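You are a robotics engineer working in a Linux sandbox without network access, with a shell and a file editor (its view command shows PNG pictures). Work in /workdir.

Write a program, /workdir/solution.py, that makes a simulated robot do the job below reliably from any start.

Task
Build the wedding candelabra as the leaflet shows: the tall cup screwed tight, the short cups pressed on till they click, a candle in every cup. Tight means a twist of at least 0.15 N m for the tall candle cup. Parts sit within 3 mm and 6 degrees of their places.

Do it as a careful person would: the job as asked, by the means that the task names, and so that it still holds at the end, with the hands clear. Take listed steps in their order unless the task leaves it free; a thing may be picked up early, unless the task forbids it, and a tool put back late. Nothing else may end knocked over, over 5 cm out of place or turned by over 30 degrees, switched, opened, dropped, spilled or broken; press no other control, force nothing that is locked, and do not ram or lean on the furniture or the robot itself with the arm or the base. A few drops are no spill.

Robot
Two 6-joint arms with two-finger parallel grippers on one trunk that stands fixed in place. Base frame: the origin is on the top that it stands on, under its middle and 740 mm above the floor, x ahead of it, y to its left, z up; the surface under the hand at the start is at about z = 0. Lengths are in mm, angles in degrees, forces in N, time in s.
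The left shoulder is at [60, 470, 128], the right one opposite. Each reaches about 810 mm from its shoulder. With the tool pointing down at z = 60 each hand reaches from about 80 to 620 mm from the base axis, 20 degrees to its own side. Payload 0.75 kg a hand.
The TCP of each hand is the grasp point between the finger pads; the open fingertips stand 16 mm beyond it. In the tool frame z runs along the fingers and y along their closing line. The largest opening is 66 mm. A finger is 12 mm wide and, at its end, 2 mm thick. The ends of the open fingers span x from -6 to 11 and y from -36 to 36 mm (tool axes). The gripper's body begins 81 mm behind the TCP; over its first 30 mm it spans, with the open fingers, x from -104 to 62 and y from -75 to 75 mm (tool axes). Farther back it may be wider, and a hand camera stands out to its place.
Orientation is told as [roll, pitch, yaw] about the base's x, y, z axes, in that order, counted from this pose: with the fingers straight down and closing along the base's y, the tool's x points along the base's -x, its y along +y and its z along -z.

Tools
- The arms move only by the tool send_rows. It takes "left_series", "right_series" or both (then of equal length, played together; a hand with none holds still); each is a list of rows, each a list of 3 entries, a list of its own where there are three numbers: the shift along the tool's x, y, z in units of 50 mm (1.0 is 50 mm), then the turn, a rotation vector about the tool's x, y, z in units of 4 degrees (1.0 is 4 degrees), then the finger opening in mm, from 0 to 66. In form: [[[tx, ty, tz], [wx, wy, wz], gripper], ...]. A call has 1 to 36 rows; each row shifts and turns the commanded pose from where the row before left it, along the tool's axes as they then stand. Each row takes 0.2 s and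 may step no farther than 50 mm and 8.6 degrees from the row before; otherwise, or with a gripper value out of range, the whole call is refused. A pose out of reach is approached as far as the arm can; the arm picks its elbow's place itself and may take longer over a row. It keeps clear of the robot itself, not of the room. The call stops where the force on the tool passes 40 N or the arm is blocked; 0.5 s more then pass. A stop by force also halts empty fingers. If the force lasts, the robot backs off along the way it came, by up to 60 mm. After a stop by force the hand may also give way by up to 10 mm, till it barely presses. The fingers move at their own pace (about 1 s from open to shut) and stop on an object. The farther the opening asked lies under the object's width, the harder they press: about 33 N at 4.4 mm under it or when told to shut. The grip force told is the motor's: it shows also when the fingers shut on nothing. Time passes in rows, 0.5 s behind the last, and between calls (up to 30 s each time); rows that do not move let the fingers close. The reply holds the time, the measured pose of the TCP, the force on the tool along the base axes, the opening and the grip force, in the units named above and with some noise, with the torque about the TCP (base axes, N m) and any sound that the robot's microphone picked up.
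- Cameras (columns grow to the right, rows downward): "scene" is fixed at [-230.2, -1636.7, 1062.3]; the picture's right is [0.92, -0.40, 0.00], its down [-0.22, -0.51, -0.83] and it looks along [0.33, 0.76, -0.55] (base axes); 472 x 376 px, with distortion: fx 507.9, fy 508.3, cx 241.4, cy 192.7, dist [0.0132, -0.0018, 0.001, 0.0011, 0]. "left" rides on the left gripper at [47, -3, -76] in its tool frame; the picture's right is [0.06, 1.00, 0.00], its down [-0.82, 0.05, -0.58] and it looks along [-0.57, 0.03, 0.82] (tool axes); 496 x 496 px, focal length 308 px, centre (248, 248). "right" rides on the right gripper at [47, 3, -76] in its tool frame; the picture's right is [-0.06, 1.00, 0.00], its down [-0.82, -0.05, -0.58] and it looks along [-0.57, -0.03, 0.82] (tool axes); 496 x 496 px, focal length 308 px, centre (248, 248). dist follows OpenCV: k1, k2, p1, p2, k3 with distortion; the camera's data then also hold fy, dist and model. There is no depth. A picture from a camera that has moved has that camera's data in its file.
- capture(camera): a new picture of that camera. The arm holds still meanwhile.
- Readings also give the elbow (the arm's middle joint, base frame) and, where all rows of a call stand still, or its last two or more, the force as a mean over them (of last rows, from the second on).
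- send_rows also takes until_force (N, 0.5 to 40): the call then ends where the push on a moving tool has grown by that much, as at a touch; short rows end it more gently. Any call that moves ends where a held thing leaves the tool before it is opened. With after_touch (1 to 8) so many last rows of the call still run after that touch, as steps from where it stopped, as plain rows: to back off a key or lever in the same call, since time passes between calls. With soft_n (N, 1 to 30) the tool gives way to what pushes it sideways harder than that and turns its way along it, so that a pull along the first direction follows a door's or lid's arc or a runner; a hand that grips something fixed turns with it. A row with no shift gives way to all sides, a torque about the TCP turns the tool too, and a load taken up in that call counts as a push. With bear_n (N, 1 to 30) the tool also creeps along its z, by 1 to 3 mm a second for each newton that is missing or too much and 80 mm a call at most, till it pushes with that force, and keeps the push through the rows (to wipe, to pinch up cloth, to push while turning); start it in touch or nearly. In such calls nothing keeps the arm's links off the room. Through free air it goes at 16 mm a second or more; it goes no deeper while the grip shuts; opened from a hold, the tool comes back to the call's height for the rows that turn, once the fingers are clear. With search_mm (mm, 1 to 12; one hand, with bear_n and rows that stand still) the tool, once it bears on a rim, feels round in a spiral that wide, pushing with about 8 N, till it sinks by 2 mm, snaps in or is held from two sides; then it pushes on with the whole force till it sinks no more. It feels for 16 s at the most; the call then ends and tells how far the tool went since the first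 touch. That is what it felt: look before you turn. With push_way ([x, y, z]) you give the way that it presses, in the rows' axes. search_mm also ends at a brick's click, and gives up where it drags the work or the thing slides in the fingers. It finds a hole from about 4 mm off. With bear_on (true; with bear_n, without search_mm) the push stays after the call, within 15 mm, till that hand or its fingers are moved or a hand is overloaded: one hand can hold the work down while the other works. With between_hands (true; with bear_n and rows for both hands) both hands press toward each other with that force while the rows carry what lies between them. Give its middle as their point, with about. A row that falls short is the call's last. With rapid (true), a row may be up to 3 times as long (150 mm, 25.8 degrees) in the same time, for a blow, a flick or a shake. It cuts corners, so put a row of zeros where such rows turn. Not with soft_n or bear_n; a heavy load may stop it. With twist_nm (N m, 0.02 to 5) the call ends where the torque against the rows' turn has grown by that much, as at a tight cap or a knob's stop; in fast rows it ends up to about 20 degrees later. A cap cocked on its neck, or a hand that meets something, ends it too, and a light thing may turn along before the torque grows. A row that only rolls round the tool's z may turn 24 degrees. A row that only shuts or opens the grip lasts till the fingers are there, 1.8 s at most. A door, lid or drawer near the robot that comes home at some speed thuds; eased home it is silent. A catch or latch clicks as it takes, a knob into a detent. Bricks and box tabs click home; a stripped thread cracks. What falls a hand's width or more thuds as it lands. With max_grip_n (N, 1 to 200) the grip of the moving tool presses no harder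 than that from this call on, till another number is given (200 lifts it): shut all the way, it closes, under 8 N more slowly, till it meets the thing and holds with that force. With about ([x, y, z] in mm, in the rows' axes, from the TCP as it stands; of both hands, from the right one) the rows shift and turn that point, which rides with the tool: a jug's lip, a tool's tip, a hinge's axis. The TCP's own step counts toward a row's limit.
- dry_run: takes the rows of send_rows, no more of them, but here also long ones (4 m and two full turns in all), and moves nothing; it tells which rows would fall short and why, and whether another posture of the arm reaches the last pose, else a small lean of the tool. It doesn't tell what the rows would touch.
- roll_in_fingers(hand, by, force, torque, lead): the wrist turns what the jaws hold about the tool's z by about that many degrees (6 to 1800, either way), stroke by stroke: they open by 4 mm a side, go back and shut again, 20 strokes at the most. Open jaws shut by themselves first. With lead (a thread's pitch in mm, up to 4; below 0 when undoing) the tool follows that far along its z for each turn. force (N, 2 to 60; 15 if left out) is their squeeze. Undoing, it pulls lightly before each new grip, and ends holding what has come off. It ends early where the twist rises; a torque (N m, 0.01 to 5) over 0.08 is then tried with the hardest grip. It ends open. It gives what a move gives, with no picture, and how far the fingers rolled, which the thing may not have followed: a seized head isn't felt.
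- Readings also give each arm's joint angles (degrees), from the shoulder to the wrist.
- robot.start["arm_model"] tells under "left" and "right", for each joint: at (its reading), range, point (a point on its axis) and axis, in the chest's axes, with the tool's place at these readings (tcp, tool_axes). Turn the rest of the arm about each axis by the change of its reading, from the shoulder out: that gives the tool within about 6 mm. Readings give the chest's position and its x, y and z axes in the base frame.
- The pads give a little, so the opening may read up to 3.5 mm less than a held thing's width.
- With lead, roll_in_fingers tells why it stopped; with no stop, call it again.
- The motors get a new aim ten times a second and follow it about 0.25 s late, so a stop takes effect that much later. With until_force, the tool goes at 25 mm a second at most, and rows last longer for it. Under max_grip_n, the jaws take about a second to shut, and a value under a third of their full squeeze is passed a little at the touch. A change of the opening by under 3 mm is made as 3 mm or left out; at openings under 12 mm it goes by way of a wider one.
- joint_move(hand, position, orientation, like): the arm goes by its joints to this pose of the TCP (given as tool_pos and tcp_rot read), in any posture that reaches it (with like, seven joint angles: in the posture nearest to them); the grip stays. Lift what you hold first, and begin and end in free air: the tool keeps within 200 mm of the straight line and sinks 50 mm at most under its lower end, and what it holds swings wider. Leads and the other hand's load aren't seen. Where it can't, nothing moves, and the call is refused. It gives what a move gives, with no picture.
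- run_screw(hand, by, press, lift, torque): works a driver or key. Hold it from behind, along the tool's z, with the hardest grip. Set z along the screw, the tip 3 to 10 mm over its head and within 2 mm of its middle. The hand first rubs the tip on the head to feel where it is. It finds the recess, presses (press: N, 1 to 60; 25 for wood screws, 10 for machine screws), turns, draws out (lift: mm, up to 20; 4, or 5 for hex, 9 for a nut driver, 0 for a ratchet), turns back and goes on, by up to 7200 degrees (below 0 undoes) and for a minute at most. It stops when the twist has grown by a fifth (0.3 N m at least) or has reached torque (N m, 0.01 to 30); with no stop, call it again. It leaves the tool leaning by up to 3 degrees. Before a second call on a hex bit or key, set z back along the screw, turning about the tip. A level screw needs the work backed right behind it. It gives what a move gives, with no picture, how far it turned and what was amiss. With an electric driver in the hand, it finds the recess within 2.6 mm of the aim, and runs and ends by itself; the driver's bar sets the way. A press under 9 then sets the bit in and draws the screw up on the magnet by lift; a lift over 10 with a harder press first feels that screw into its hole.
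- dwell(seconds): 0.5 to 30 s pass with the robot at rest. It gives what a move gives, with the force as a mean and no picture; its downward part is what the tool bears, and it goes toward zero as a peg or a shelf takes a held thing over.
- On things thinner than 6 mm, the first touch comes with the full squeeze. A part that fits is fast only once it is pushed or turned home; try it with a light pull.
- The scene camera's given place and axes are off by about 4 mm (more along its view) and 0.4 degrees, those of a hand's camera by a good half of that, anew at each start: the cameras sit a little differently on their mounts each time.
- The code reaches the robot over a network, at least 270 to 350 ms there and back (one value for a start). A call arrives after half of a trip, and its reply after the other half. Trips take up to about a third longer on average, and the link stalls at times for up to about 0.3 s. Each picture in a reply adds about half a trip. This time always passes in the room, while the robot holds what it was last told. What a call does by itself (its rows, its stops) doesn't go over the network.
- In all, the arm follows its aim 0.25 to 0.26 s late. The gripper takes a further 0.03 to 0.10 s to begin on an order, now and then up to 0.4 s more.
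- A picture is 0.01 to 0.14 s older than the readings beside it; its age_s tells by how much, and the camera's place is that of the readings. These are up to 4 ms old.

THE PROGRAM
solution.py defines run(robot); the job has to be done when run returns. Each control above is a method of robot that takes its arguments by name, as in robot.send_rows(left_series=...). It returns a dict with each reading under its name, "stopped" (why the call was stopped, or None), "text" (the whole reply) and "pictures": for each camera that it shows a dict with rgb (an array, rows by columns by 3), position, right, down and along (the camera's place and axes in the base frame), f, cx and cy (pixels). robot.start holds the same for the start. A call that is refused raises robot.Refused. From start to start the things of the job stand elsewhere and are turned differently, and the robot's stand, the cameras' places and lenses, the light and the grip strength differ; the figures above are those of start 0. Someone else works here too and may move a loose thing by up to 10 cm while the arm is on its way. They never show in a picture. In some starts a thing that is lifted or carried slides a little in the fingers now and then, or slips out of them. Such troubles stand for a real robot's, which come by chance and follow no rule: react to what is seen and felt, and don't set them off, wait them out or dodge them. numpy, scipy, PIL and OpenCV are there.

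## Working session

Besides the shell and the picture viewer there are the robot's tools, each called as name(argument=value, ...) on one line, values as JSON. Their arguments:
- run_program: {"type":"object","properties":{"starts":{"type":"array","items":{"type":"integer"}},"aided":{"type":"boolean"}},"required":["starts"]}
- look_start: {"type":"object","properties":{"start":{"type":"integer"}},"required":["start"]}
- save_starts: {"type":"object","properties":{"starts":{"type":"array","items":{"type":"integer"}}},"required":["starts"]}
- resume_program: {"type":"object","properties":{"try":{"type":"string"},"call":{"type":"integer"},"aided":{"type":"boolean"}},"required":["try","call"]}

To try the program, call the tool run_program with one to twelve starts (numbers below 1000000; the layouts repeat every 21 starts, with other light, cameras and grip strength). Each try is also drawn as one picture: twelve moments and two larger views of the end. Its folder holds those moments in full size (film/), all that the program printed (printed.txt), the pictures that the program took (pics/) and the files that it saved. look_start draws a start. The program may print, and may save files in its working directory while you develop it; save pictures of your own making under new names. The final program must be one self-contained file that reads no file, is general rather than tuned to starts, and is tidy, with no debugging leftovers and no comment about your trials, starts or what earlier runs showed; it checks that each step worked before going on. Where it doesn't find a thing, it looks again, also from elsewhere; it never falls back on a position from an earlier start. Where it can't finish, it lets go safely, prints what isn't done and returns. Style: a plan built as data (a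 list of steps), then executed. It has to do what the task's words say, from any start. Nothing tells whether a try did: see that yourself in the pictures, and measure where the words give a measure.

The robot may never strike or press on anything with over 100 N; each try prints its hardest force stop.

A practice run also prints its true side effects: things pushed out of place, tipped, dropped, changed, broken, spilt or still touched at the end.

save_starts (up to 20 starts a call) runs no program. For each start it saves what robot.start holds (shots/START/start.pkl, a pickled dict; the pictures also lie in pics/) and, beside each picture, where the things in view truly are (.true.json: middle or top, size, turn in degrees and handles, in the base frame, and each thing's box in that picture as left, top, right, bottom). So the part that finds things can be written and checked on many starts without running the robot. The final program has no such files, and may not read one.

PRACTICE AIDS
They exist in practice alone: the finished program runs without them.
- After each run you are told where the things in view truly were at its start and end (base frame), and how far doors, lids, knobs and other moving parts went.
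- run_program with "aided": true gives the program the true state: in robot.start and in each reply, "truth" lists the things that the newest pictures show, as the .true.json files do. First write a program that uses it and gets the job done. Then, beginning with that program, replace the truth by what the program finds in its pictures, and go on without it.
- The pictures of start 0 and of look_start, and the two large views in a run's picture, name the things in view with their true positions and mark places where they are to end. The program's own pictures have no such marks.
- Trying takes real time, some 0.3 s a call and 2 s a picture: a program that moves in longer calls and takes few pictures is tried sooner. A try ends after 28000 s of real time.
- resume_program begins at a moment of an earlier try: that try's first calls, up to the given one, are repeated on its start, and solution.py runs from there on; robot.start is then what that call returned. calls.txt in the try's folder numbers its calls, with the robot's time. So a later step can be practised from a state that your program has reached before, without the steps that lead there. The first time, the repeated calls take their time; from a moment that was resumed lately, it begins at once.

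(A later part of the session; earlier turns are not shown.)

run_program(starts=[35,36,37,38,39,40,42,43,44,45,46,47], aided=true)

```text
start 35: the program ran to its end; ended at 2520 s after 1520 calls; force stops 0; side effects: none; picture: runs/034_start35/film.png
truly, at the start (base frame, mm): marble plinth middle [369.0, -125.0, 58.0], turned -90.0 degrees; rose ring middle [455.0, -315.0, 19.0], turned -90.0 degrees; candelabra column middle [289.0, -522.0, 28.0], turned 82.0 degrees; candelabra crosspiece middle [265.0, -317.0, 18.0], turned -41.0 degrees; drip dish middle [133.0, -41.0, 7.0], turned -80.0 degrees; drip dish middle [87.0, 76.0, 7.0], turned 157.0 degrees; drip dish middle [297.0, 83.0, 7.0], turned -155.0 degrees; drip dish middle [225.0, 196.0, 7.0], turned 140.0 degrees; dinner candle middle [421.0, -11.0, 63.0], turned -97.0 degrees; dinner candle middle [427.0, 39.0, 63.0], turned -97.0 degrees; dinner candle middle [433.0, 88.0, 63.0], turned -97.0 degrees; dinner candle middle [438.0, 138.0, 63.0], turned -97.0 degrees; dinner candle middle [444.0, 188.0, 63.0], turned -97.0 degrees; tall candle cup middle [347.0, -508.0, 30.0], turned -59.0 degrees; short candle cup middle [239.0, -36.0, 20.0], turned -162.0 degrees; short candle cup middle [246.0, -139.0, 20.0], turned -155.0 degrees
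truly, at the end (base frame, mm): marble plinth middle [368.0, -127.0, 58.0], turned -92.0 degrees; rose ring middle [369.0, -125.0, 43.0], turned -93.0 degrees; candelabra column middle [368.0, -127.0, 62.0], turned 125.0 degrees; candelabra crosspiece middle [369.0, -126.0, 108.0], turned -92.0 degrees; drip dish middle [453.0, -130.0, 118.0], turned -124.0 degrees; drip dish middle [366.0, -212.0, 118.0], turned 44.0 degrees; drip dish middle [372.0, -41.0, 118.0], turned -178.0 degrees; drip dish middle [284.0, -122.0, 118.0], turned 120.0 degrees; dinner candle middle [454.0, -130.0, 189.0], turned -109.0 degrees; dinner candle middle [283.0, -123.0, 189.0], turned -128.0 degrees; dinner candle middle [366.0, -212.0, 189.0], turned -152.0 degrees; dinner candle middle [368.0, -126.0, 198.0], turned -144.0 degrees; dinner candle middle [371.0, -41.0, 189.0], turned -119.0 degrees; tall candle cup middle [368.0, -127.0, 135.0], turned -74.0 degrees; short candle cup middle [366.0, -211.0, 136.0], turned 166.0 degrees; short candle cup middle [454.0, -129.0, 136.0], turned -177.0 degrees
crosspiece: the short cup is not where it was
crosspiece: the hand meets something on its way down
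tall cup: the right arm stopped short: stopped in row 13 (right hand): the held thing left the tool; the commanded pose is now the measured one
tall cup: no hand can bring a tall cup to its place

start 36: the program ran to its end; ended at 1908 s after 1182 calls; force stops 0; side effects: none; picture: runs/034_start36/film.png
truly, at the start (base frame, mm): marble plinth middle [353.0, -116.0, 58.0], turned -88.0 degrees; rose ring middle [455.0, -315.0, 19.0], turned -90.0 degrees; candelabra column middle [440.0, -437.0, 28.0], turned 9.0 degrees; candelabra crosspiece middle [266.0, -325.0, 18.0], turned -43.0 degrees; drip dish middle [199.0, 142.0, 7.0], turned -140.0 degrees; drip dish middle [159.0, -3.0, 7.0], turned 28.0 degrees; drip dish middle [178.0, -102.0, 7.0], turned -6.0 degrees; drip dish middle [554.0, 162.0, 7.0], turned 103.0 degrees; dinner candle middle [445.0, -5.0, 63.0], turned -90.0 degrees; dinner candle middle [445.0, 45.0, 63.0], turned -90.0 degrees; dinner candle middle [445.0, 95.0, 63.0], turned -90.0 degrees; dinner candle middle [445.0, 145.0, 63.0], turned -90.0 degrees; dinner candle middle [445.0, 195.0, 63.0], turned -90.0 degrees; tall candle cup middle [379.0, -501.0, 30.0], turned 114.0 degrees; short candle cup middle [292.0, 34.0, 20.0], turned 80.0 degrees; short candle cup middle [477.0, -176.0, 20.0], turned 136.0 degrees
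truly, at the end (base frame, mm): marble plinth middle [355.0, -116.0, 58.0], turned -89.0 degrees; rose ring middle [354.0, -115.0, 43.0], turned -90.0 degrees; candelabra column middle [355.0, -116.0, 62.0], turned 79.0 degrees; candelabra crosspiece middle [355.0, -116.0, 108.0], turned 1.0 degrees; drip dish middle [357.0, -201.0, 118.0], turned -170.0 degrees; drip dish middle [440.0, -113.0, 118.0], turned -9.0 degrees; drip dish middle [353.0, -30.0, 118.0], turned -17.0 degrees; drip dish middle [270.0, -119.0, 118.0], turned 137.0 degrees; dinner candle middle [440.0, -114.0, 189.0], turned -98.0 degrees; dinner candle middle [354.0, -116.0, 198.0], turned -119.0 degrees; dinner candle middle [357.0, -200.0, 189.0], turned -78.0 degrees; dinner candle middle [270.0, -118.0, 189.0], turned -120.0 degrees; dinner candle middle [353.0, -31.0, 189.0], turned -109.0 degrees; tall candle cup middle [355.0, -116.0, 135.0], turned 141.0 degrees; short candle cup middle [357.0, -201.0, 136.0], turned 111.0 degrees; short candle cup middle [440.0, -114.0, 136.0], turned 149.0 degrees

start 37: the program ran to its end; ended at 1825 s after 1199 calls; force stops 0; side effects: none; picture: runs/034_start37/film.png
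truly, at the start (base frame, mm): marble plinth middle [349.0, -121.0, 58.0], turned -86.0 degrees; rose ring middle [455.0, -315.0, 19.0], turned -90.0 degrees; candelabra column middle [467.0, -529.0, 28.0], turned 106.0 degrees; candelabra crosspiece middle [263.0, -304.0, 18.0], turned -20.0 degrees; drip dish middle [158.0, -77.0, 7.0], turned -119.0 degrees; drip dish middle [139.0, 222.0, 7.0], turned -110.0 degrees; drip dish middle [581.0, 176.0, 7.0], turned -66.0 degrees; drip dish middle [252.0, 50.0, 7.0], turned 118.0 degrees; dinner candle middle [418.0, 22.0, 63.0], turned -68.0 degrees; dinner candle middle [400.0, 68.0, 63.0], turned -68.0 degrees; dinner candle middle [382.0, 115.0, 63.0], turned -68.0 degrees; dinner candle middle [363.0, 161.0, 63.0], turned -68.0 degrees; dinner candle middle [345.0, 208.0, 63.0], turned -68.0 degrees; tall candle cup middle [258.0, -497.0, 30.0], turned 45.0 degrees; short candle cup middle [232.0, -139.0, 20.0], turned 40.0 degrees; short candle cup middle [484.0, -134.0, 20.0], turned -115.0 degrees
truly, at the end (base frame, mm): marble plinth middle [348.0, -123.0, 58.0], turned -87.0 degrees; rose ring middle [348.0, -121.0, 43.0], turned -88.0 degrees; candelabra column middle [349.0, -123.0, 62.0], turned -178.0 degrees; candelabra crosspiece middle [348.0, -123.0, 108.0], turned 4.0 degrees; drip dish middle [343.0, -38.0, 118.0], turned -144.0 degrees; drip dish middle [354.0, -208.0, 118.0], turned -135.0 degrees; drip dish middle [263.0, -129.0, 118.0], turned -85.0 degrees; drip dish middle [433.0, -117.0, 118.0], turned 92.0 degrees; dinner candle middle [432.0, -117.0, 189.0], turned -144.0 degrees; dinner candle middle [348.0, -123.0, 198.0], turned -44.0 degrees; dinner candle middle [353.0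, -207.0, 189.0], turned -74.0 degrees; dinner candle middle [263.0, -129.0, 189.0], turned -63.0 degrees; dinner candle middle [342.0, -38.0, 189.0], turned -85.0 degrees; tall candle cup middle [348.0, -123.0, 135.0], turned 29.0 degrees; short candle cup middle [342.0, -38.0, 136.0], turned 46.0 degrees; short candle cup middle [433.0, -117.0, 136.0], turned -138.0 degrees

start 38: the program ran to its end; ended at 1942 s after 1249 calls; force stops 0; side effects: none; picture: runs/034_start38/film.png
truly, at the start (base frame, mm): marble plinth middle [378.0, -120.0, 58.0], turned -87.0 degrees; rose ring middle [445.0, -312.0, 19.0], turned -91.0 degrees; candelabra column middle [191.0, -476.0, 28.0], turned 98.0 degrees; candelabra crosspiece middle [235.0, -310.0, 18.0], turned -71.0 degrees; drip dish middle [239.0, 64.0, 7.0], turned -91.0 degrees; drip dish middle [56.0, 152.0, 7.0], turned 116.0 degrees; drip dish middle [317.0, 4.0, 7.0], turned 156.0 degrees; drip dish middle [336.0, 104.0, 7.0], turned 102.0 degrees; dinner candle middle [432.0, -5.0, 63.0], turned -86.0 degrees; dinner candle middle [428.0, 45.0, 63.0], turned -86.0 degrees; dinner candle middle [424.0, 95.0, 63.0], turned -86.0 degrees; dinner candle middle [420.0, 145.0, 63.0], turned -86.0 degrees; dinner candle middle [417.0, 195.0, 63.0], turned -86.0 degrees; tall candle cup middle [325.0, -518.0, 30.0], turned -113.0 degrees; short candle cup middle [131.0, 4.0, 20.0], turned 78.0 degrees; short candle cup middle [254.0, -82.0, 20.0], turned 127.0 degrees
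truly, at the end (base frame, mm): marble plinth middle [376.0, -123.0, 58.0], turned -86.0 degrees; rose ring middle [376.0, -122.0, 43.0], turned -86.0 degrees; candelabra column middle [376.0, -123.0, 62.0], turned -179.0 degrees; candelabra crosspiece middle [376.0, -123.0, 108.0], turned -86.0 degrees; drip dish middle [460.0, -118.0, 118.0], turned -147.0 degrees; drip dish middle [382.0, -208.0, 118.0], turned 54.0 degrees; drip dish middle [291.0, -129.0, 118.0], turned -128.0 degrees; drip dish middle [369.0, -38.0, 118.0], turned 98.0 degrees; dinner candle middle [376.0, -124.0, 198.0], turned -121.0 degrees; dinner candle middle [382.0, -208.0, 189.0], turned -81.0 degrees; dinner candle middle [290.0, -130.0, 189.0], turned -93.0 degrees; dinner candle middle [369.0, -39.0, 189.0], turned -111.0 degrees; tall candle cup middle [376.0, -123.0, 135.0], turned -75.0 degrees; short candle cup middle [291.0, -130.0, 136.0], turned 53.0 degrees; short candle cup middle [382.0, -208.0, 136.0], turned -169.0 degrees; short candle cup middle [369.0, -39.0, 136.0], turned -161.0 degrees

start 39: the program ran to its end; ended at 2199 s after 1339 calls; force stops 0; side effects: none; picture: runs/034_start39/film.png
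truly, at the start (base frame, mm): marble plinth middle [325.0, -140.0, 58.0], turned -98.0 degrees; rose ring middle [345.0, -340.0, 19.0], turned -88.0 degrees; candelabra column middle [444.0, -490.0, 28.0], turned -156.0 degrees; candelabra crosspiece middle [105.0, -251.0, 18.0], turned -102.0 degrees; drip dish middle [222.0, 92.0, 7.0], turned 7.0 degrees; drip dish middle [33.0, 155.0, 7.0], turned 44.0 degrees; drip dish middle [484.0, 158.0, 7.0], turned -80.0 degrees; drip dish middle [193.0, 189.0, 7.0], turned 95.0 degrees; dinner candle middle [361.0, 1.0, 63.0], turned -97.0 degrees; dinner candle middle [367.0, 50.0, 63.0], turned -97.0 degrees; dinner candle middle [373.0, 100.0, 63.0], turned -97.0 degrees; dinner candle middle [379.0, 150.0, 63.0], turned -97.0 degrees; dinner candle middle [385.0, 199.0, 63.0], turned -97.0 degrees; tall candle cup middle [433.0, -119.0, 30.0], turned -155.0 degrees; short candle cup middle [102.0, -77.0, 20.0], turned 41.0 degrees; short candle cup middle [261.0, -13.0, 20.0], turned 179.0 degrees
truly, at the end (base frame, mm): marble plinth middle [326.0, -141.0, 58.0], turned -98.0 degrees; rose ring middle [325.0, -139.0, 43.0], turned -100.0 degrees; candelabra column middle [326.0, -140.0, 62.0], turned -153.0 degrees; candelabra crosspiece middle [326.0, -140.0, 108.0], turned -98.0 degrees; drip dish middle [411.0, -152.0, 118.0], turned -22.0 degrees; drip dish middle [338.0, -55.0, 118.0], turned -34.0 degrees; drip dish middle [242.0, -129.0, 118.0], turned -47.0 degrees; drip dish middle [315.0, -224.0, 118.0], turned 57.0 degrees; dinner candle middle [243.0, -128.0, 189.0], turned -94.0 degrees; dinner candle middle [410.0, -152.0, 189.0], turned -106.0 degrees; dinner candle middle [338.0, -56.0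, 189.0], turned -86.0 degrees; dinner candle middle [326.0, -141.0, 198.0], turned -107.0 degrees; dinner candle middle [315.0, -225.0, 189.0], turned -154.0 degrees; tall candle cup middle [326.0, -141.0, 135.0], turned -167.0 degrees; short candle cup middle [411.0, -152.0, 136.0], turned 6.0 degrees; short candle cup middle [242.0, -128.0, 136.0], turned -123.0 degrees
rose ring: the rose ring meets nothing in its place
right drip dish: the fingers do not shut on the drip dish
right drip dish: the fingers do not shut on the drip dish
far candle: the right arm finds no clear way
far candle: the right arm finds no clear way

start 40: the program ran to its end; ended at 1676 s after 1047 calls; force stops 0; side effects: none; picture: runs/034_start40/film.png
truly, at the start (base frame, mm): marble plinth middle [359.0, -322.0, 58.0], turned -91.0 degrees; rose ring middle [455.0, -515.0, 19.0], turned -90.0 degrees; candelabra column middle [504.0, -659.0, 28.0], turned -44.0 degrees; candelabra crosspiece middle [258.0, -537.0, 18.0], turned -52.0 degrees; drip dish middle [79.0, -126.0, 7.0], turned 137.0 degrees; drip dish middle [186.0, -178.0, 7.0], turned 112.0 degrees; drip dish middle [375.0, -183.0, 7.0], turned -84.0 degrees; drip dish middle [361.0, 0.0, 7.0], turned -80.0 degrees; dinner candle middle [463.0, -182.0, 63.0], turned -86.0 degrees; dinner candle middle [460.0, -132.0, 63.0], turned -86.0 degrees; dinner candle middle [456.0, -82.0, 63.0], turned -86.0 degrees; dinner candle middle [452.0, -32.0, 63.0], turned -86.0 degrees; dinner candle middle [449.0, 18.0, 63.0], turned -86.0 degrees; tall candle cup middle [178.0, -731.0, 30.0], turned -124.0 degrees; short candle cup middle [224.0, -266.0, 20.0], turned 27.0 degrees; short candle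 cup middle [462.0, -274.0, 20.0], turned -53.0 degrees
truly, at the end (base frame, mm): marble plinth middle [359.0, -323.0, 58.0], turned -91.0 degrees; rose ring middle [361.0, -322.0, 43.0], turned -90.0 degrees; candelabra column middle [360.0, -323.0, 62.0], turned 9.0 degrees; candelabra crosspiece middle [360.0, -322.0, 108.0], turned 0.0 degrees; drip dish middle [445.0, -323.0, 118.0], turned 85.0 degrees; drip dish middle [360.0, -407.0, 118.0], turned 99.0 degrees; drip dish middle [275.0, -322.0, 118.0], turned -80.0 degrees; drip dish middle [361.0, -237.0, 118.0], turned -93.0 degrees; dinner candle middle [445.0, -323.0, 189.0], turned -128.0 degrees; dinner candle middle [360.0, -238.0, 189.0], turned -100.0 degrees; dinner candle middle [360.0, -323.0, 198.0], turned -97.0 degrees; dinner candle middle [359.0, -408.0, 189.0], turned -128.0 degrees; dinner candle middle [274.0, -322.0, 189.0], turned -98.0 degrees; tall candle cup middle [359.0, -323.0, 135.0], turned -63.0 degrees; short candle cup middle [360.0, -237.0, 136.0], turned 16.0 degrees; short candle cup middle [445.0, -323.0, 136.0], turned -54.0 degrees
crosspiece: the drip dish is not where it was

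start 42: the program ran to its end; ended at 1767 s after 1125 calls; force stops 0; side effects: none; picture: runs/034_start42/film.png
truly, at the start (base frame, mm): marble plinth middle [360.0, -330.0, 58.0], turned -90.0 degrees; rose ring middle [455.0, -515.0, 19.0], turned -90.0 degrees; candelabra column middle [386.0, -714.0, 28.0], turned -175.0 degrees; candelabra crosspiece middle [266.0, -525.0, 18.0], turned -42.0 degrees; drip dish middle [326.0, -215.0, 7.0], turned -122.0 degrees; drip dish middle [236.0, -39.0, 7.0], turned 98.0 degrees; drip dish middle [335.0, -96.0, 7.0], turned -129.0 degrees; drip dish middle [187.0, -331.0, 7.0], turned 112.0 degrees; dinner candle middle [445.0, -205.0, 63.0], turned -90.0 degrees; dinner candle middle [445.0, -155.0, 63.0], turned -90.0 degrees; dinner candle middle [445.0, -105.0, 63.0], turned -90.0 degrees; dinner candle middle [445.0, -55.0, 63.0], turned -90.0 degrees; dinner candle middle [445.0, -5.0, 63.0], turned -90.0 degrees; short candle cup middle [136.0, -176.0, 20.0], turned -161.0 degrees; short candle cup middle [483.0, -268.0, 20.0], turned -6.0 degrees; short candle cup middle [474.0, -352.0, 20.0], turned 74.0 degrees
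truly, at the end (base frame, mm): marble plinth middle [359.0, -330.0, 58.0], turned -91.0 degrees; rose ring middle [361.0, -330.0, 43.0], turned -91.0 degrees; candelabra column middle [360.0, -330.0, 62.0], turned -117.0 degrees; candelabra crosspiece middle [359.0, -330.0, 108.0], turned 0.0 degrees; drip dish middle [445.0, -330.0, 118.0], turned -162.0 degrees; drip dish middle [275.0, -330.0, 118.0], turned 87.0 degrees; drip dish middle [359.0, -415.0, 118.0], turned -130.0 degrees; drip dish middle [360.0, -244.0, 118.0], turned 108.0 degrees; dinner candle middle [274.0, -329.0, 189.0], turned -170.0 degrees; dinner candle middle [359.0, -415.0, 189.0], turned -160.0 degrees; dinner candle middle [359.0, -330.0, 198.0], turned -141.0 degrees; dinner candle middle [444.0, -330.0, 189.0], turned -151.0 degrees; dinner candle middle [360.0, -245.0, 189.0], turned -101.0 degrees; tall candle cup middle [359.0, -330.0, 135.0], turned -106.0 degrees; short candle cup middle [359.0, -415.0, 136.0], turned 129.0 degrees; short candle cup middle [274.0, -329.0, 136.0], turned -26.0 degrees
left drip dish: the drip dish is not where it was

start 43: the program ran to its end; ended at 2298 s after 1399 calls; force stops 0; side effects: none; picture: runs/034_start43/film.png
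truly, at the start (base frame, mm): marble plinth middle [368.0, -121.0, 58.0], turned -86.0 degrees; rose ring middle [455.0, -315.0, 19.0], turned -90.0 degrees; candelabra column middle [280.0, -503.0, 28.0], turned 173.0 degrees; candelabra crosspiece middle [264.0, -326.0, 18.0], turned -52.0 degrees; drip dish middle [227.0, 62.0, 7.0], turned -94.0 degrees; drip dish middle [108.0, 58.0, 7.0], turned -57.0 degrees; drip dish middle [579.0, 132.0, 7.0], turned -54.0 degrees; drip dish middle [270.0, 145.0, 7.0], turned 107.0 degrees; dinner candle middle [408.0, 5.0, 63.0], turned -97.0 degrees; dinner candle middle [414.0, 55.0, 63.0], turned -97.0 degrees; dinner candle middle [420.0, 104.0, 63.0], turned -97.0 degrees; dinner candle middle [426.0, 154.0, 63.0], turned -97.0 degrees; dinner candle middle [432.0, 204.0, 63.0], turned -97.0 degrees; tall candle cup middle [488.0, -128.0, 30.0], turned 10.0 degrees; short candle cup middle [327.0, 0.0, 20.0], turned -76.0 degrees; short candle cup middle [260.0, -94.0, 20.0], turned 63.0 degrees
truly, at the end (base frame, mm): marble plinth middle [369.0, -122.0, 58.0], turned -87.0 degrees; rose ring middle [371.0, -122.0, 43.0], turned -87.0 degrees; candelabra column middle [369.0, -122.0, 62.0], turned -155.0 degrees; candelabra crosspiece middle [369.0, -122.0, 108.0], turned 3.0 degrees; drip dish middle [454.0, -119.0, 118.0], turned -122.0 degrees; drip dish middle [284.0, -126.0, 118.0], turned 40.0 degrees; drip dish middle [373.0, -208.0, 118.0], turned -81.0 degrees; drip dish middle [365.0, -37.0, 118.0], turned 60.0 degrees; dinner candle middle [284.0, -127.0, 189.0], turned -44.0 degrees; dinner candle middle [373.0, -208.0, 189.0], turned -144.0 degrees; dinner candle middle [370.0, -122.0, 198.0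], turned -145.0 degrees; dinner candle middle [365.0, -37.0, 189.0], turned -114.0 degrees; dinner candle middle [454.0, -118.0, 189.0], turned -151.0 degrees; tall candle cup middle [369.0, -122.0, 135.0], turned -11.0 degrees; short candle cup middle [454.0, -118.0, 136.0], turned -96.0 degrees; short candle cup middle [365.0, -37.0, 136.0], turned 89.0 degrees
left drip dish: the drip dish is not where it was

start 44: the program ran to its end; ended at 2337 s after 1433 calls; force stops 0; side effects: none; picture: runs/034_start44/film.png
truly, at the start (base frame, mm): marble plinth middle [361.0, -117.0, 58.0], turned -91.0 degrees; rose ring middle [447.0, -305.0, 19.0], turned -90.0 degrees; candelabra column middle [420.0, -439.0, 28.0], turned 94.0 degrees; candelabra crosspiece middle [234.0, -333.0, 18.0], turned -14.0 degrees; drip dish middle [143.0, -21.0, 7.0], turned -138.0 degrees; drip dish middle [162.0, 118.0, 7.0], turned -74.0 degrees; drip dish middle [230.0, -125.0, 7.0], turned -10.0 degrees; drip dish middle [358.0, 191.0, 7.0], turned -90.0 degrees; dinner candle middle [476.0, -3.0, 63.0], turned -90.0 degrees; dinner candle middle [476.0, 47.0, 63.0], turned -90.0 degrees; dinner candle middle [476.0, 97.0, 63.0], turned -90.0 degrees; dinner candle middle [475.0, 147.0, 63.0], turned -90.0 degrees; dinner candle middle [475.0, 197.0, 63.0], turned -90.0 degrees; tall candle cup middle [338.0, -531.0, 30.0], turned 150.0 degrees; short candle cup middle [215.0, -53.0, 20.0], turned -179.0 degrees; short candle cup middle [489.0, -147.0, 20.0], turned -26.0 degrees
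truly, at the end (base frame, mm): marble plinth middle [362.0, -116.0, 58.0], turned -91.0 degrees; rose ring middle [362.0, -115.0, 43.0], turned -93.0 degrees; candelabra column middle [363.0, -116.0, 62.0], turned 152.0 degrees; candelabra crosspiece middle [362.0, -116.0, 108.0], turned -2.0 degrees; drip dish middle [360.0, -201.0, 118.0], turned 170.0 degrees; drip dish middle [366.0, -31.0, 118.0], turned -77.0 degrees; drip dish middle [448.0, -119.0, 118.0], turned 0.0 degrees; drip dish middle [277.0, -114.0, 118.0], turned -152.0 degrees; dinner candle middle [447.0, -120.0, 189.0], turned -92.0 degrees; dinner candle middle [277.0, -114.0, 189.0], turned -108.0 degrees; dinner candle middle [360.0, -202.0, 189.0], turned -165.0 degrees; dinner candle middle [362.0, -116.0, 198.0], turned -97.0 degrees; dinner candle middle [365.0, -32.0, 189.0], turned -113.0 degrees; tall candle cup middle [362.0, -116.0, 135.0], turned -176.0 degrees; short candle cup middle [277.0, -113.0, 136.0], turned -127.0 degrees; short candle cup middle [365.0, -31.0, 136.0], turned -57.0 degrees
column: the right arm stopped short: stopped in row 17 (right hand): the held thing left the tool; the commanded pose is now the measured one
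middle candle: the right arm finds no clear way
middle candle: the candle sticks 16 mm above its place

start 45: the program ran to its end; ended at 1824 s after 1147 calls; force stops 0; side effects: none; picture: runs/034_start45/film.png
truly, at the start (base frame, mm): marble plinth middle [339.0, -169.0, 58.0], turned -85.0 degrees; rose ring middle [455.0, -365.0, 19.0], turned -90.0 degrees; candelabra column middle [441.0, -568.0, 28.0], turned 160.0 degrees; candelabra crosspiece middle [256.0, -388.0, 18.0], turned -32.0 degrees; drip dish middle [112.0, -135.0, 7.0], turned 36.0 degrees; drip dish middle [217.0, 73.0, 7.0], turned -164.0 degrees; drip dish middle [281.0, -37.0, 7.0], turned -80.0 degrees; drip dish middle [548.0, 99.0, 7.0], turned -76.0 degrees; dinner candle middle [421.0, -38.0, 63.0], turned -74.0 degrees; dinner candle middle [407.0, 10.0, 63.0], turned -74.0 degrees; dinner candle middle [393.0, 58.0, 63.0], turned -74.0 degrees; dinner candle middle [379.0, 106.0, 63.0], turned -74.0 degrees; dinner candle middle [365.0, 154.0, 63.0], turned -74.0 degrees; tall candle cup middle [180.0, -574.0, 30.0], turned 151.0 degrees; short candle cup middle [91.0, -210.0, 20.0], turned -56.0 degrees; short candle cup middle [486.0, -206.0, 20.0], turned -70.0 degrees
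truly, at the end (base frame, mm): marble plinth middle [338.0, -171.0, 58.0], turned -86.0 degrees; rose ring middle [339.0, -170.0, 43.0], turned -87.0 degrees; candelabra column middle [338.0, -170.0, 62.0], turned -159.0 degrees; candelabra crosspiece middle [338.0, -171.0, 108.0], turned 4.0 degrees; drip dish middle [424.0, -164.0, 118.0], turned -1.0 degrees; drip dish middle [333.0, -87.0, 118.0], turned 169.0 degrees; drip dish middle [345.0, -255.0, 118.0], turned -35.0 degrees; drip dish middle [254.0, -177.0, 118.0], turned -102.0 degrees; dinner candle middle [423.0, -166.0, 189.0], turned -141.0 degrees; dinner candle middle [333.0, -86.0, 189.0], turned -101.0 degrees; dinner candle middle [337.0, -171.0, 198.0], turned -60.0 degrees; dinner candle middle [344.0, -256.0, 189.0], turned -90.0 degrees; dinner candle middle [254.0, -177.0, 189.0], turned -82.0 degrees; tall candle cup middle [338.0, -171.0, 135.0], turned -146.0 degrees; short candle cup middle [333.0, -86.0, 136.0], turned -92.0 degrees; short candle cup middle [344.0, -255.0, 136.0], turned -65.0 degrees
right short cup: the short cup is not where it was

start 46: the program ran to its end; ended at 1879 s after 1175 calls; force stops 0; side effects: none; picture: runs/034_start46/film.png
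truly, at the start (base frame, mm): marble plinth middle [360.0, -130.0, 58.0], turned -90.0 degrees; rose ring middle [455.0, -315.0, 19.0], turned -90.0 degrees; candelabra column middle [397.0, -509.0, 28.0], turned -35.0 degrees; candelabra crosspiece middle [276.0, -319.0, 18.0], turned -33.0 degrees; drip dish middle [324.0, -1.0, 7.0], turned 52.0 degrees; drip dish middle [209.0, -90.0, 7.0], turned -21.0 degrees; drip dish middle [558.0, 169.0, 7.0], turned 0.0 degrees; drip dish middle [144.0, 127.0, 7.0], turned 85.0 degrees; dinner candle middle [431.0, -3.0, 63.0], turned -88.0 degrees; dinner candle middle [430.0, 47.0, 63.0], turned -88.0 degrees; dinner candle middle [428.0, 97.0, 63.0], turned -88.0 degrees; dinner candle middle [427.0, 147.0, 63.0], turned -88.0 degrees; dinner candle middle [425.0, 197.0, 63.0], turned -88.0 degrees; tall candle cup middle [193.0, -541.0, 30.0], turned 100.0 degrees; short candle cup middle [136.0, -29.0, 20.0], turned 95.0 degrees; short candle cup middle [474.0, -158.0, 20.0], turned -59.0 degrees
truly, at the end (base frame, mm): marble plinth middle [360.0, -132.0, 58.0], turned -92.0 degrees; rose ring middle [361.0, -131.0, 43.0], turned -94.0 degrees; candelabra column middle [361.0, -132.0, 62.0], turned 42.0 degrees; candelabra crosspiece middle [361.0, -132.0, 108.0], turned -2.0 degrees; drip dish middle [358.0, -217.0, 118.0], turned 142.0 degrees; drip dish middle [363.0, -47.0, 118.0], turned 7.0 degrees; drip dish middle [276.0, -129.0, 118.0], turned -4.0 degrees; drip dish middle [446.0, -134.0, 118.0], turned 48.0 degrees; dinner candle middle [446.0, -135.0, 189.0], turned -179.0 degrees; dinner candle middle [275.0, -129.0, 189.0], turned -110.0 degrees; dinner candle middle [361.0, -133.0, 198.0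], turned -130.0 degrees; dinner candle middle [357.0, -216.0, 189.0], turned -175.0 degrees; dinner candle middle [363.0, -47.0, 189.0], turned -100.0 degrees; tall candle cup middle [360.0, -132.0, 135.0], turned 154.0 degrees; short candle cup middle [364.0, -47.0, 136.0], turned 72.0 degrees; short candle cup middle [446.0, -135.0, 136.0], turned -51.0 degrees
crosspiece: the right arm stopped short: stopped in row 9 (right hand): the held thing left the tool; the commanded pose is now the measured one

start 47: the program ran to its end; ended at 2027 s after 1246 calls; force stops 0; side effects: none; picture: runs/034_start47/film.png
truly, at the start (base frame, mm): marble plinth middle [343.0, -123.0, 58.0], turned -86.0 degrees; rose ring middle [455.0, -315.0, 19.0], turned -90.0 degrees; candelabra column middle [285.0, -523.0, 28.0], turned -119.0 degrees; candelabra crosspiece middle [264.0, -318.0, 18.0], turned -40.0 degrees; drip dish middle [140.0, 128.0, 7.0], turned 138.0 degrees; drip dish middle [209.0, 1.0, 7.0], turned -85.0 degrees; drip dish middle [574.0, 180.0, 7.0], turned -55.0 degrees; drip dish middle [465.0, -91.0, 7.0], turned -30.0 degrees; dinner candle middle [442.0, 18.0, 63.0], turned -81.0 degrees; dinner candle middle [434.0, 67.0, 63.0], turned -81.0 degrees; dinner candle middle [426.0, 117.0, 63.0], turned -81.0 degrees; dinner candle middle [417.0, 166.0, 63.0], turned -81.0 degrees; dinner candle middle [409.0, 215.0, 63.0], turned -81.0 degrees; tall candle cup middle [352.0, -488.0, 30.0], turned -82.0 degrees; short candle cup middle [446.0, -163.0, 20.0], turned -169.0 degrees; short candle cup middle [238.0, -72.0, 20.0], turned 103.0 degrees
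truly, at the end (base frame, mm): marble plinth middle [344.0, -124.0, 58.0], turned -88.0 degrees; rose ring middle [345.0, -122.0, 43.0], turned -88.0 degrees; candelabra column middle [343.0, -124.0, 62.0], turned -87.0 degrees; candelabra crosspiece middle [344.0, -124.0, 108.0], turned 2.0 degrees; drip dish middle [347.0, -209.0, 118.0], turned 110.0 degrees; drip dish middle [340.0, -39.0, 118.0], turned -94.0 degrees; drip dish middle [259.0, -128.0, 118.0], turned -73.0 degrees; drip dish middle [428.0, -121.0, 118.0], turned -36.0 degrees; dinner candle middle [429.0, -121.0, 189.0], turned -98.0 degrees; dinner candle middle [341.0, -40.0, 189.0], turned -99.0 degrees; dinner candle middle [344.0, -123.0, 198.0], turned -69.0 degrees; dinner candle middle [258.0, -128.0, 189.0], turned -119.0 degrees; dinner candle middle [347.0, -209.0, 189.0], turned -157.0 degrees; tall candle cup middle [344.0, -124.0, 135.0], turned -78.0 degrees; short candle cup middle [347.0, -209.0, 136.0], turned -145.0 degrees; short candle cup middle [341.0, -39.0, 136.0], turned 156.0 degrees
```

View /workdir/runs/034_start38/film.png

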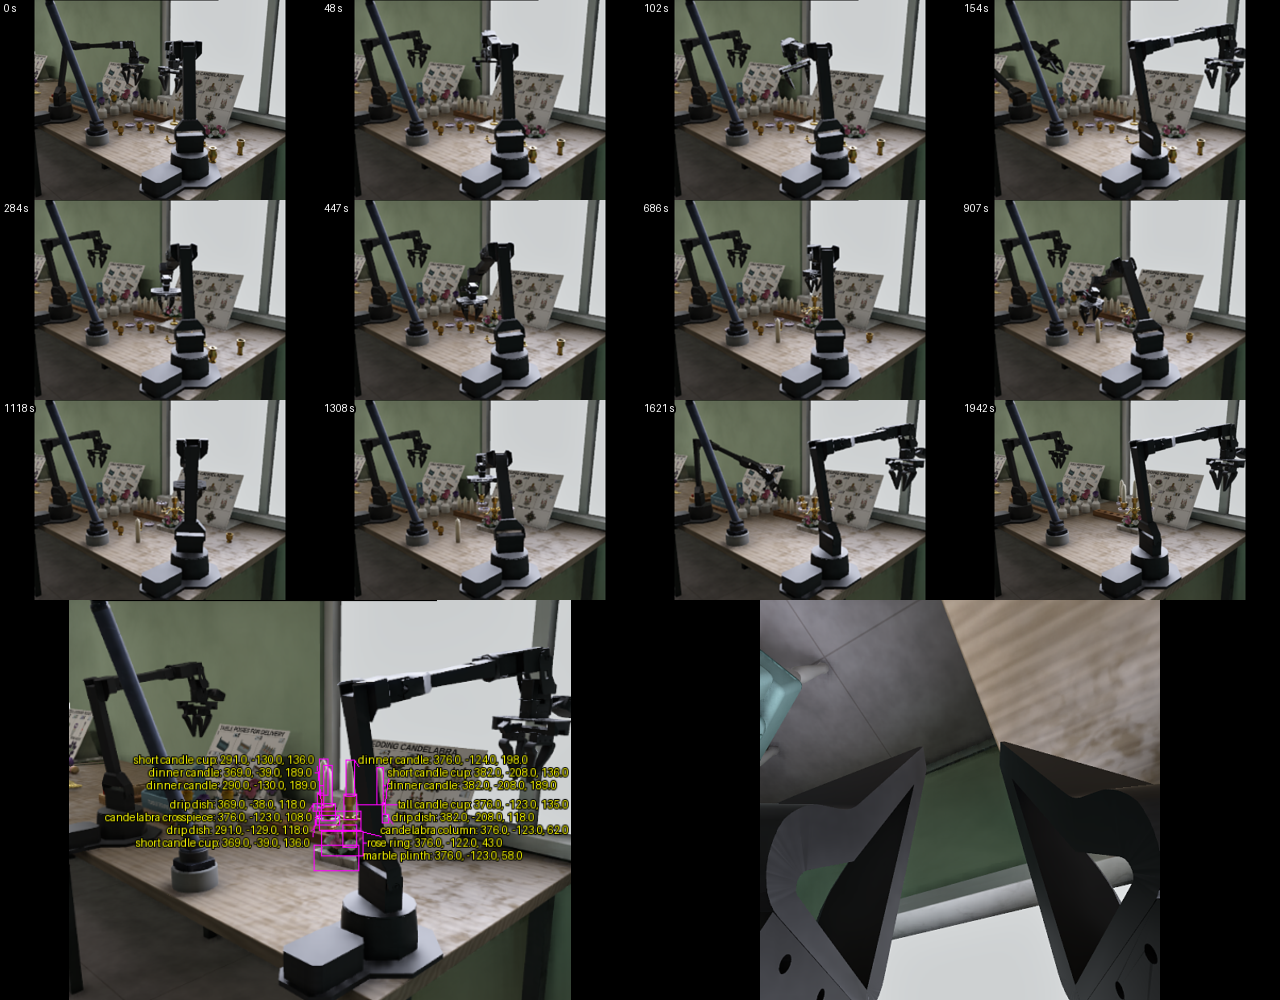

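```bash
cd /workdir && f=runs/034_start39/log.txt; grep -n "^!!" $f | cut -c1-150; n=$(grep -n "meets nothing" $f | head -1 | cut -d: -f1); sed -n "$((n-42)),$((n+3))p" $f | cut -c1-210
```

```text
72:!! rose ring: the rose ring meets nothing in its place
589:!! right drip dish: the fingers do not shut on the drip dish
638:!! right drip dish: the fingers do not shut on the drip dish
1109:!! far candle: the right arm finds no clear way
1116:!! far candle: the right arm finds no clear way
#138 r n1 at [ 327.4 -141.0  120.1] miss [ 0.4  0.6 -0.8] F [ 1.5  0.1 -0.8] S-1.1 gap 29.9   
#139 r n1 at [ 328.0 -141.4  120.1] miss [ 0.4 -0.1 -0.9] F [ 2.3 -0.4  0.6] S0.3 gap 29.9   
#140 r n1 at [ 328.0 -141.6  119.8] miss [ 0.2 -0.2 -1.1] F [-0.2 -0.7  1.2] S1.0 gap 29.9   
#141 r n1 at [ 328.1 -141.6  115.7] miss [ 0.2 -0.3 -5.3] F [-2.9 -0.2 -1.7] S-1.2 gap 29.9   
#142 r n1 at [ 328.1 -141.6  115.4] miss [ 0.2 -0.3 -5.6] F [-0.3 -0.2  0.7] S0.7 gap 29.9   
#143 r n1 at [ 328.3 -141.2  113.0] miss [ 0.7 -0.3 -8.0] F [-2.1 -0.8 -0.9] S-0.6 gap 29.9   
#144 r n1 at [ 326.4 -142.6  104.5] miss [-1.5  0.6 -4.5] F [6.8 0.7 0.1] S-0.4 gap 29.9   
#145 r n1 at [ 326.2 -142.3  102.7] miss [-1.4  0.9 -2.3] F [ 0.9 -1.0  0.6] S0.3 gap 29.9   
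#146 r n1 at [ 326.1 -142.1   99.9] miss [-1.2  1.2 -1.1] F [ 1.6 -0.1  1.6] S1.2 gap 29.9   
#147 r n1 at [ 325.8 -142.9   95.9] miss [-2.1  1.0 -1.1] F [1.0 1.1 1.6] S1.4 gap 29.9   
#148 r n1 at [ 325.9 -142.1   92.4] miss [-1.3  1.3 -0.6] F [ 0.0 -0.2  2.2] S2.0 gap 29.9   
#149 r n1 at [ 326.0 -142.2   87.9] miss [-1.4  1.1 -1.0] F [ 0.9 -0.0  0.9] S0.6 gap 29.9   
#150 r n1 at [ 325.6 -142.5   84.3] miss [-1.8  1.3 -0.6] F [0.9 0.1 1.5] S1.3 gap 29.9   
#151 r n1 at [ 325.4 -142.5   80.6] miss [-1.9  1.5 -0.3] F [0.3 0.2 1.7] S1.3 gap 29.9   
#152 r n1 at [ 325.5 -142.3   76.3] miss [-1.7  1.5 -0.6] F [ 0.6 -0.2  1.7] S1.4 gap 29.9   
#153 r n1 at [ 326.5 -142.5   72.6] miss [-1.3  0.6 -0.4] F [0.0 0.1 0.7] S0.5 gap 29.9   
#154 r n1 at [ 326.2 -142.5   68.3] miss [-1.5  0.9 -0.7] F [0.7 0.6 1.5] S1.3 gap 29.9   
#155 r n1 at [ 326.4 -142.6   65.0] miss [-1.5  0.6 -0.0] F [ 0.8 -0.9  1.7] S1.4 gap 29.9   
#156 r n1 at [ 326.5 -142.0   61.0] miss [-0.9  0.9  0.1] F [ 0.4 -0.7  1.3] S1.1 gap 29.9   
#157 r n1 at [ 326.1 -142.3   56.9] miss [-1.4  1.0 -0.0] F [0.7 0.4 1.4] S1.2 gap 29.9   
#158 r n1 at [ 325.9 -142.5   53.6] miss [-1.7  1.1  0.6] F [-0.1 -0.4  1.6] S1.3 gap 29.9   
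#159 r n1 at [ 325.8 -142.6   49.7] miss [-1.8  1.1  0.7] F [1.4 0.2 1.3] S1.1 gap 29.9   
#160 r n1 at [ 325.9 -142.2   47.4] miss [-1.4  1.2  0.4] F [-0.3 -0.2  1.4] S1.0 gap 29.9   
#161 r n1 at [ 325.9 -142.1   45.4] miss [-1.3  1.3  0.4] F [-0.9 -0.3  1.0] S0.6 gap 29.9   
#162 r n1 at [ 326.4 -141.7   42.8] miss [-0.7  1.1 -0.2] F [ 0.8 -0.7  2.0] S1.8 gap 29.9   
#163 r n1 at [ 325.7 -142.4   40.0] miss [-1.7  1.3 -0.9] F [1.5 0.8 1.8] S1.7 gap 29.9   
#164 r n1 at [ 325.5 -142.8   37.9] miss [-2.1  1.3 -1.0] F [ 0.3 -0.7  2.1] S1.8 gap 29.9   
#165 r n1 at [ 325.7 -142.4   35.7] miss [-1.7  1.3 -1.2] F [0.5 0.1 1.5] S1.2 gap 29.9   
#166 r n1 at [ 327.4 -142.1   35.1] miss [-0.5 -0.0 -1.9] F [ 1.7 -0.7 -0.1] S-0.1 gap 29.9   
#167 r n1 at [ 327.4 -142.1   35.1] miss [-0.5 -0.0 -1.9] F [ 0.9 -0.3 -0.6] S-0.7 gap 29.9   
#168 r n1 at [ 327.4 -142.0   35.1] miss [-0.4  0.1 -1.9] F [-0.1  0.1 -1.6] S-1.7 gap 29.9   
#169 r n1 at [ 327.4 -142.0   34.1] miss [-0.5  0.1 -2.9] F [0.5 0.1 2.1] S1.9 gap 29.9   
#170 r n1 at [ 327.1 -142.8   30.5] miss [-1.3 -0.1 -6.4] F [-2.7  0.2  0.5] S0.5 gap 29.9   
#171 r n1 at [ 326.8 -143.0   30.2] miss [-1.6  0.0 -6.8] F [ 0.1 -0.9  1.3] S1.2 gap 29.9   
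#172 r n1 at [ 326.4 -143.7   26.3] miss [ -2.4  -0.0 -10.6] F [-3.6 -0.5  0.1] S-0.2 gap 29.9   
#173 r n1 at [ 328.5 -142.0   23.5] miss [ 0.2 -0.8 -0.9] F [-0.5 -1.3  2.9] S2.4 gap 29.9   
#174 r n1 at [ 329.4 -142.5   22.4] miss [ 0.2 -1.8  0.0] F [-0.9  0.0  4.7] S4.2 gap 29.9   
#175 r n1 at [ 329.2 -142.2   21.9] miss [ 0.4 -1.5  1.5] F [ 0.0 -1.2  5.0] S4.3 gap 29.9   
#176 r n1 at [ 329.3 -141.9   20.8] miss [ 0.7 -1.5  2.4] F [ 0.2 -0.3  5.7] S5.2 gap 29.9   
#177 r n1 at [ 329.4 -141.5   19.0] miss [ 1.0 -1.3  2.6] F [ 0.3 -0.5  6.2] S5.7 gap 30.1   
#178 r n1 at [ 329.0 -141.5   17.5] miss [ 0.8 -1.0  3.1] F [-0.5 -0.3  6.6] S6.0 gap 30.1   
#179 r n1 at [ 329.2 -141.2   16.8] miss [ 1.2 -1.0  4.4] F [-2.5 -1.0 14.0] S12.7 gap 30.1   
!! rose ring: the rose ring meets nothing in its place
>> back_off 
#180 r n1 at [ 329.2 -141.2   16.8] miss [ 1.2 -1.0  4.4] F [-2.3  0.5 14.1] S12.9 gap 30.1   
#181 r n35 at [ 327.1 -139.6  187.7] miss [ 0.2  2.7 -3.1] F [ 0.6 -0.1 -2.2] S-2.0 gap 30.1   
```

```bash
cd /workdir && f=runs/034_start39/log.txt; sed -n "565,592p;618,640p" $f | cut -c1-200; sed -n '1100,1118p' $f | cut -c1-220
```

```text
   fit29 drip dish q0.78 d [ 0.1  0.6  0.9  0.0 -0.0 -0.0] at [340.5 -58.1 111.6] lean 0.0 yaw 41.9
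== state 5 at call 599
STEP 6 right drip dish clock 1003.2
>> take drip dish right [196.6 187.3   0.0] [ 78.3 674.4  19.8   1.7  30.0  -0.0] -> [ 43.4 357.0 130.8  -1.5  30.0  -0.0] cost 1.4
#600 r n24 at [194.1 190.9  56.6] miss [-0.1  3.1  7.0] F [1.4 0.3 2.2] S2.1 gap 62.6   
#601 r n1 at [194.3 190.5  54.7] miss [-0.4  2.8  5.2] F [-3.8 -0.8  0.9] S0.5 gap 65.5   
#602 look ('drip dish', [193.0, 189.0, 7.0], 95.0, 0) ('ner candle', [379.0, 150.0, 63.0], -97.0, 0) ('ner candle', [385.0, 199.0, 63.0], -97.0, 0)
   fit30 drip dish q0.82 d [ 0.1 -0.0  0.0  0.0  0.0 -0.0] at [196.7 187.3   0.0] lean 0.0 yaw -0.0
#603 r n1 at [194.4 190.4  48.5] miss [-0.5  2.7  7.0] F [ 1.2 -0.6  2.7] S2.6 gap 65.5   
#604 r n1 at [197.4 188.6  45.9] miss [-1.6 -0.6  4.4] F [ 6.6  0.5 -1.0] S-0.4 gap 65.5   
#605 r n1 at [197.6 190.0  46.8] miss [-0.2 -0.4  5.3] F [ 5.9 -0.1  0.4] S0.8 gap 65.5   
#606 r n1 at [195.3 191.5  42.1] miss [0.8 2.2 7.8] F [-4.8 -0.6  0.1] S-0.5 gap 65.5   
#607 r n1 at [194.1 189.3  27.0] miss [-1.7  2.8  0.0] F [-8.3 -0.3  0.0] S-1.0 gap 65.5   
#608 r n1 at [193.3 189.1  18.0] miss [-1.9  3.5 -1.8] F [-8.4 -0.7  1.4] S-0.2 gap 65.5   
#609 r n1 at [198.7 191.0  20.9] miss [ 1.0 -1.3  1.2] F [-8.5  0.3 -0.2] S-1.4 gap 65.5   
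#610 r n1 at [195.7 191.1  23.8] miss [0.5 1.6 4.1] F [-7.5  0.3 -0.5] S-1.5 gap 65.5   
#611 r n1 at [198.4 191.9  25.7] miss [ 1.9 -0.9  5.9] F [-7.9  0.3  0.0] S-1.2 gap 65.5   
#612 r n1 at [198.4 192.1  30.9] miss [ 2.1 -0.7 11.1] F [-7.5 -0.4  0.3] S-0.5 gap 65.5   
#613 r n1 at [199.3 193.8  38.5] miss [ 3.9 -1.2 18.8] F [-9.8 -0.8  0.3] S-0.8 gap 65.5   
#614 r n1 at [195.7 194.0  38.8] miss [ 3.3  2.3 19.1] F [-8.3 -0.3  0.0] S-0.9 gap 65.5   
#615 r n1 at [199.8 192.5  42.6] miss [ 2.7 -2.1 22.9] F [-3.6 -0.1 -0.1] S-0.3 gap 65.5   
#616 r n1 at [196.3 192.3  45.6] miss [ 1.8  1.3 25.8] F [-8.7 -0.3 -1.4] S-2.2 gap 65.5   
#617 r n1 at [195.7 192.2  43.7] miss [ 1.5  1.9 24.0] F [-2.7 -0.1 -1.5] S-1.9 gap 0.0  {'max_grip_n': 20} 
#618 r n1 at [195.3 192.4  43.9] miss [ 1.6  2.3 24.1] F [-3.3  0.1 -0.6] S-1.0 gap 66.0   
!! right drip dish: the fingers do not shut on the drip dish
>> back_off 
#619 r n11 at [193.9 195.5 100.9] miss [2.8 2.0 3.1] F [-11.3  -0.4  -1.3] S-1.5 gap 66.0   
#620 l n1 at [358.0 518.2 279.7] miss [ 0.1 -1.6 -0.6] F [-2.2  0.6 -2.7] S-1.4 gap 66.0   
#640 r n29 at [193.9 190.2  57.5] miss [0.1 4.1 7.4] F [-0.0 -1.2  1.4] S1.2 gap 66.0   
#641 r n1 at [193.8 190.1  57.0] miss [0.0 4.2 6.9] F [ 0.2 -0.7  2.7] S2.5 gap 66.0   
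#642 look ('drip dish', [193.0, 189.0, 7.0], 95.0, 0) ('ner candle', [379.0, 150.0, 63.0], -97.0, 0) ('ner candle', [385.0, 199.0, 63.0], -97.0, 0)
   fit35 drip dish q0.80 d [-0.2 -0.1 -0.0 -0.0  0.0  0.0] at [196.4 187.2  -0.0] lean 0.0 yaw 0.0
#643 r n1 at [193.3 190.7  50.3] miss [0.6 4.5 8.2] F [1.6 0.5 2.5] S2.5 gap 66.0   
#644 r n1 at [196.5 189.9  49.8] miss [0.3 1.2 7.7] F [ 6.1 -0.3 -1.6] S-0.8 gap 66.0   
#645 r n1 at [195.9 190.2  44.2] miss [0.4 1.9 9.4] F [-2.5 -0.4  0.9] S0.4 gap 66.0   
#646 r n1 at [195.0 189.0  29.8] miss [-0.8  2.6  2.2] F [-1.5 -0.9  2.0] S1.8 gap 66.0   
#647 r n1 at [195.0 189.3  22.7] miss [-0.6  2.6  2.4] F [1.3 0.7 1.2] S1.2 gap 66.0   
#648 r n1 at [195.1 188.9  17.2] miss [-0.9  2.5 -3.1] F [-6.1 -0.0  5.3] S4.0 gap 66.0   
#649 r n1 at [199.5 189.8  19.2] miss [ 0.6 -1.7 -1.1] F [-6.8  0.2  0.2] S-0.9 gap 66.0   
#650 r n1 at [196.2 192.0  22.9] miss [2.3 1.8 2.5] F [-5.3  0.1  1.0] S0.1 gap 66.0   
#651 r n1 at [197.0 190.6  22.5] miss [1.0 0.8 2.1] F [-5.9  0.3  0.1] S-0.6 gap 66.0   
#652 r n1 at [197.8 191.7  25.7] miss [2.2 0.2 5.4] F [-8.0 -0.5  0.4] S-0.7 gap 66.0   
#653 r n1 at [198.2 191.4  27.5] miss [ 2.0 -0.3  7.1] F [-7.4 -0.8 -0.4] S-1.4 gap 66.0   
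#654 r n1 at [197.8 191.9  30.0] miss [2.4 0.2 9.6] F [-5.1 -0.9 -0.7] S-1.3 gap 66.0   
#655 r n1 at [196.9 191.2  31.3] miss [ 1.6  1.0 11.0] F [-7.4 -0.2 -0.2] S-1.1 gap 66.0   
#656 r n1 at [198.0 190.0  31.9] miss [ 0.6 -0.3 11.5] F [-7.2  0.6  0.2] S-0.6 gap 66.0   
#657 r n1 at [198.4 191.2  32.6] miss [ 1.8 -0.5 12.2] F [-0.4  0.1  0.8] S0.5 gap 0.0  {'max_grip_n': 20} 
#658 r n1 at [198.4 191.7  33.0] miss [ 2.3 -0.4 12.7] F [ 3.8 -0.1  1.9] S2.2 gap 66.0   
!! right drip dish: the fingers do not shut on the drip dish
>> back_off 
#659 r n33 at [202.3 192.6 195.5] miss [ 1.4 -3.7 -0.0] F [-11.1  -0.5  -2.4] S-1.1 gap 66.0   
#1032 r n1 at [370.3  50.8 104.9] miss [-0.4  2.0 21.0] F [-8.1 -0.4 -2.5] S-2.6 gap 32.7   
#1033 r n1 at [374.0  50.1 107.5] miss [ 0.9 -1.5 23.6] F [-5.2  0.9 -1.2] S-1.2 gap 32.7   
#1034 r n1 at [371.9  51.8 112.7] miss [ 1.3  1.1 28.8] F [-9.2  0.2 -2.6] S-2.6 gap 32.7   
#1035 r n1 at [373.4  51.2 118.3] miss [ 1.5 -0.5 34.4] F [-8.5 -1.6 -2.3] S-2.2 gap 32.7   
#1036 r n1 at [375.4  51.1 120.1] miss [ 2.5 -2.2 36.2] F [-7.3 -1.0 -2.4] S-2.3 gap 32.7   
#1037 r n1 at [374.9  51.6 123.0] miss [ 2.6 -1.6 39.1] F [-9.2  0.6 -1.2] S-1.0 gap 17.2  {'max_grip_n': 20} 
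#1038 r n13 at [368.7  47.9  23.6] miss [4.2 0.9 4.6] F [-11.0  -0.5  -2.2] S-1.7 gap 17.2   
>> sight_seat 
#1039 held candle moved [-1.0 -0.0 -1.4  0.3 -0.1 -0.3]  q 0.89 0.91
!! far candle: the right arm finds no clear way
>> back_off 
#1040 r n1 at [369.8  48.2  25.4] miss [4.4 0.9 4.8] F [-9.5 -0.2 -2.8] S-2.4 gap 17.2   
#1041 r n2 at [370.5  51.7  39.4] miss [3.3 1.2 4.4] F [-2.9 -0.8 -0.7] S-0.7 gap 17.2   
#1042 l n1 at [352.6 518.0 279.2] miss [-2.3 -1.8  1.7] F [ 3.1 -0.2  3.8] S1.6 gap 62.8   
>> sight_seat 
#1043 held candle moved [ 0.2  0.1 -0.9  0.1 -0.4 -0.0]  q 0.89 0.91
!! far candle: the right arm finds no clear way
>> back_off 
#1044 r n1 at [371.7  52.3  39.2] miss [4.0 0.6 3.4] F [ 2.4 -0.2  2.2] S2.0 gap 17.2   
```

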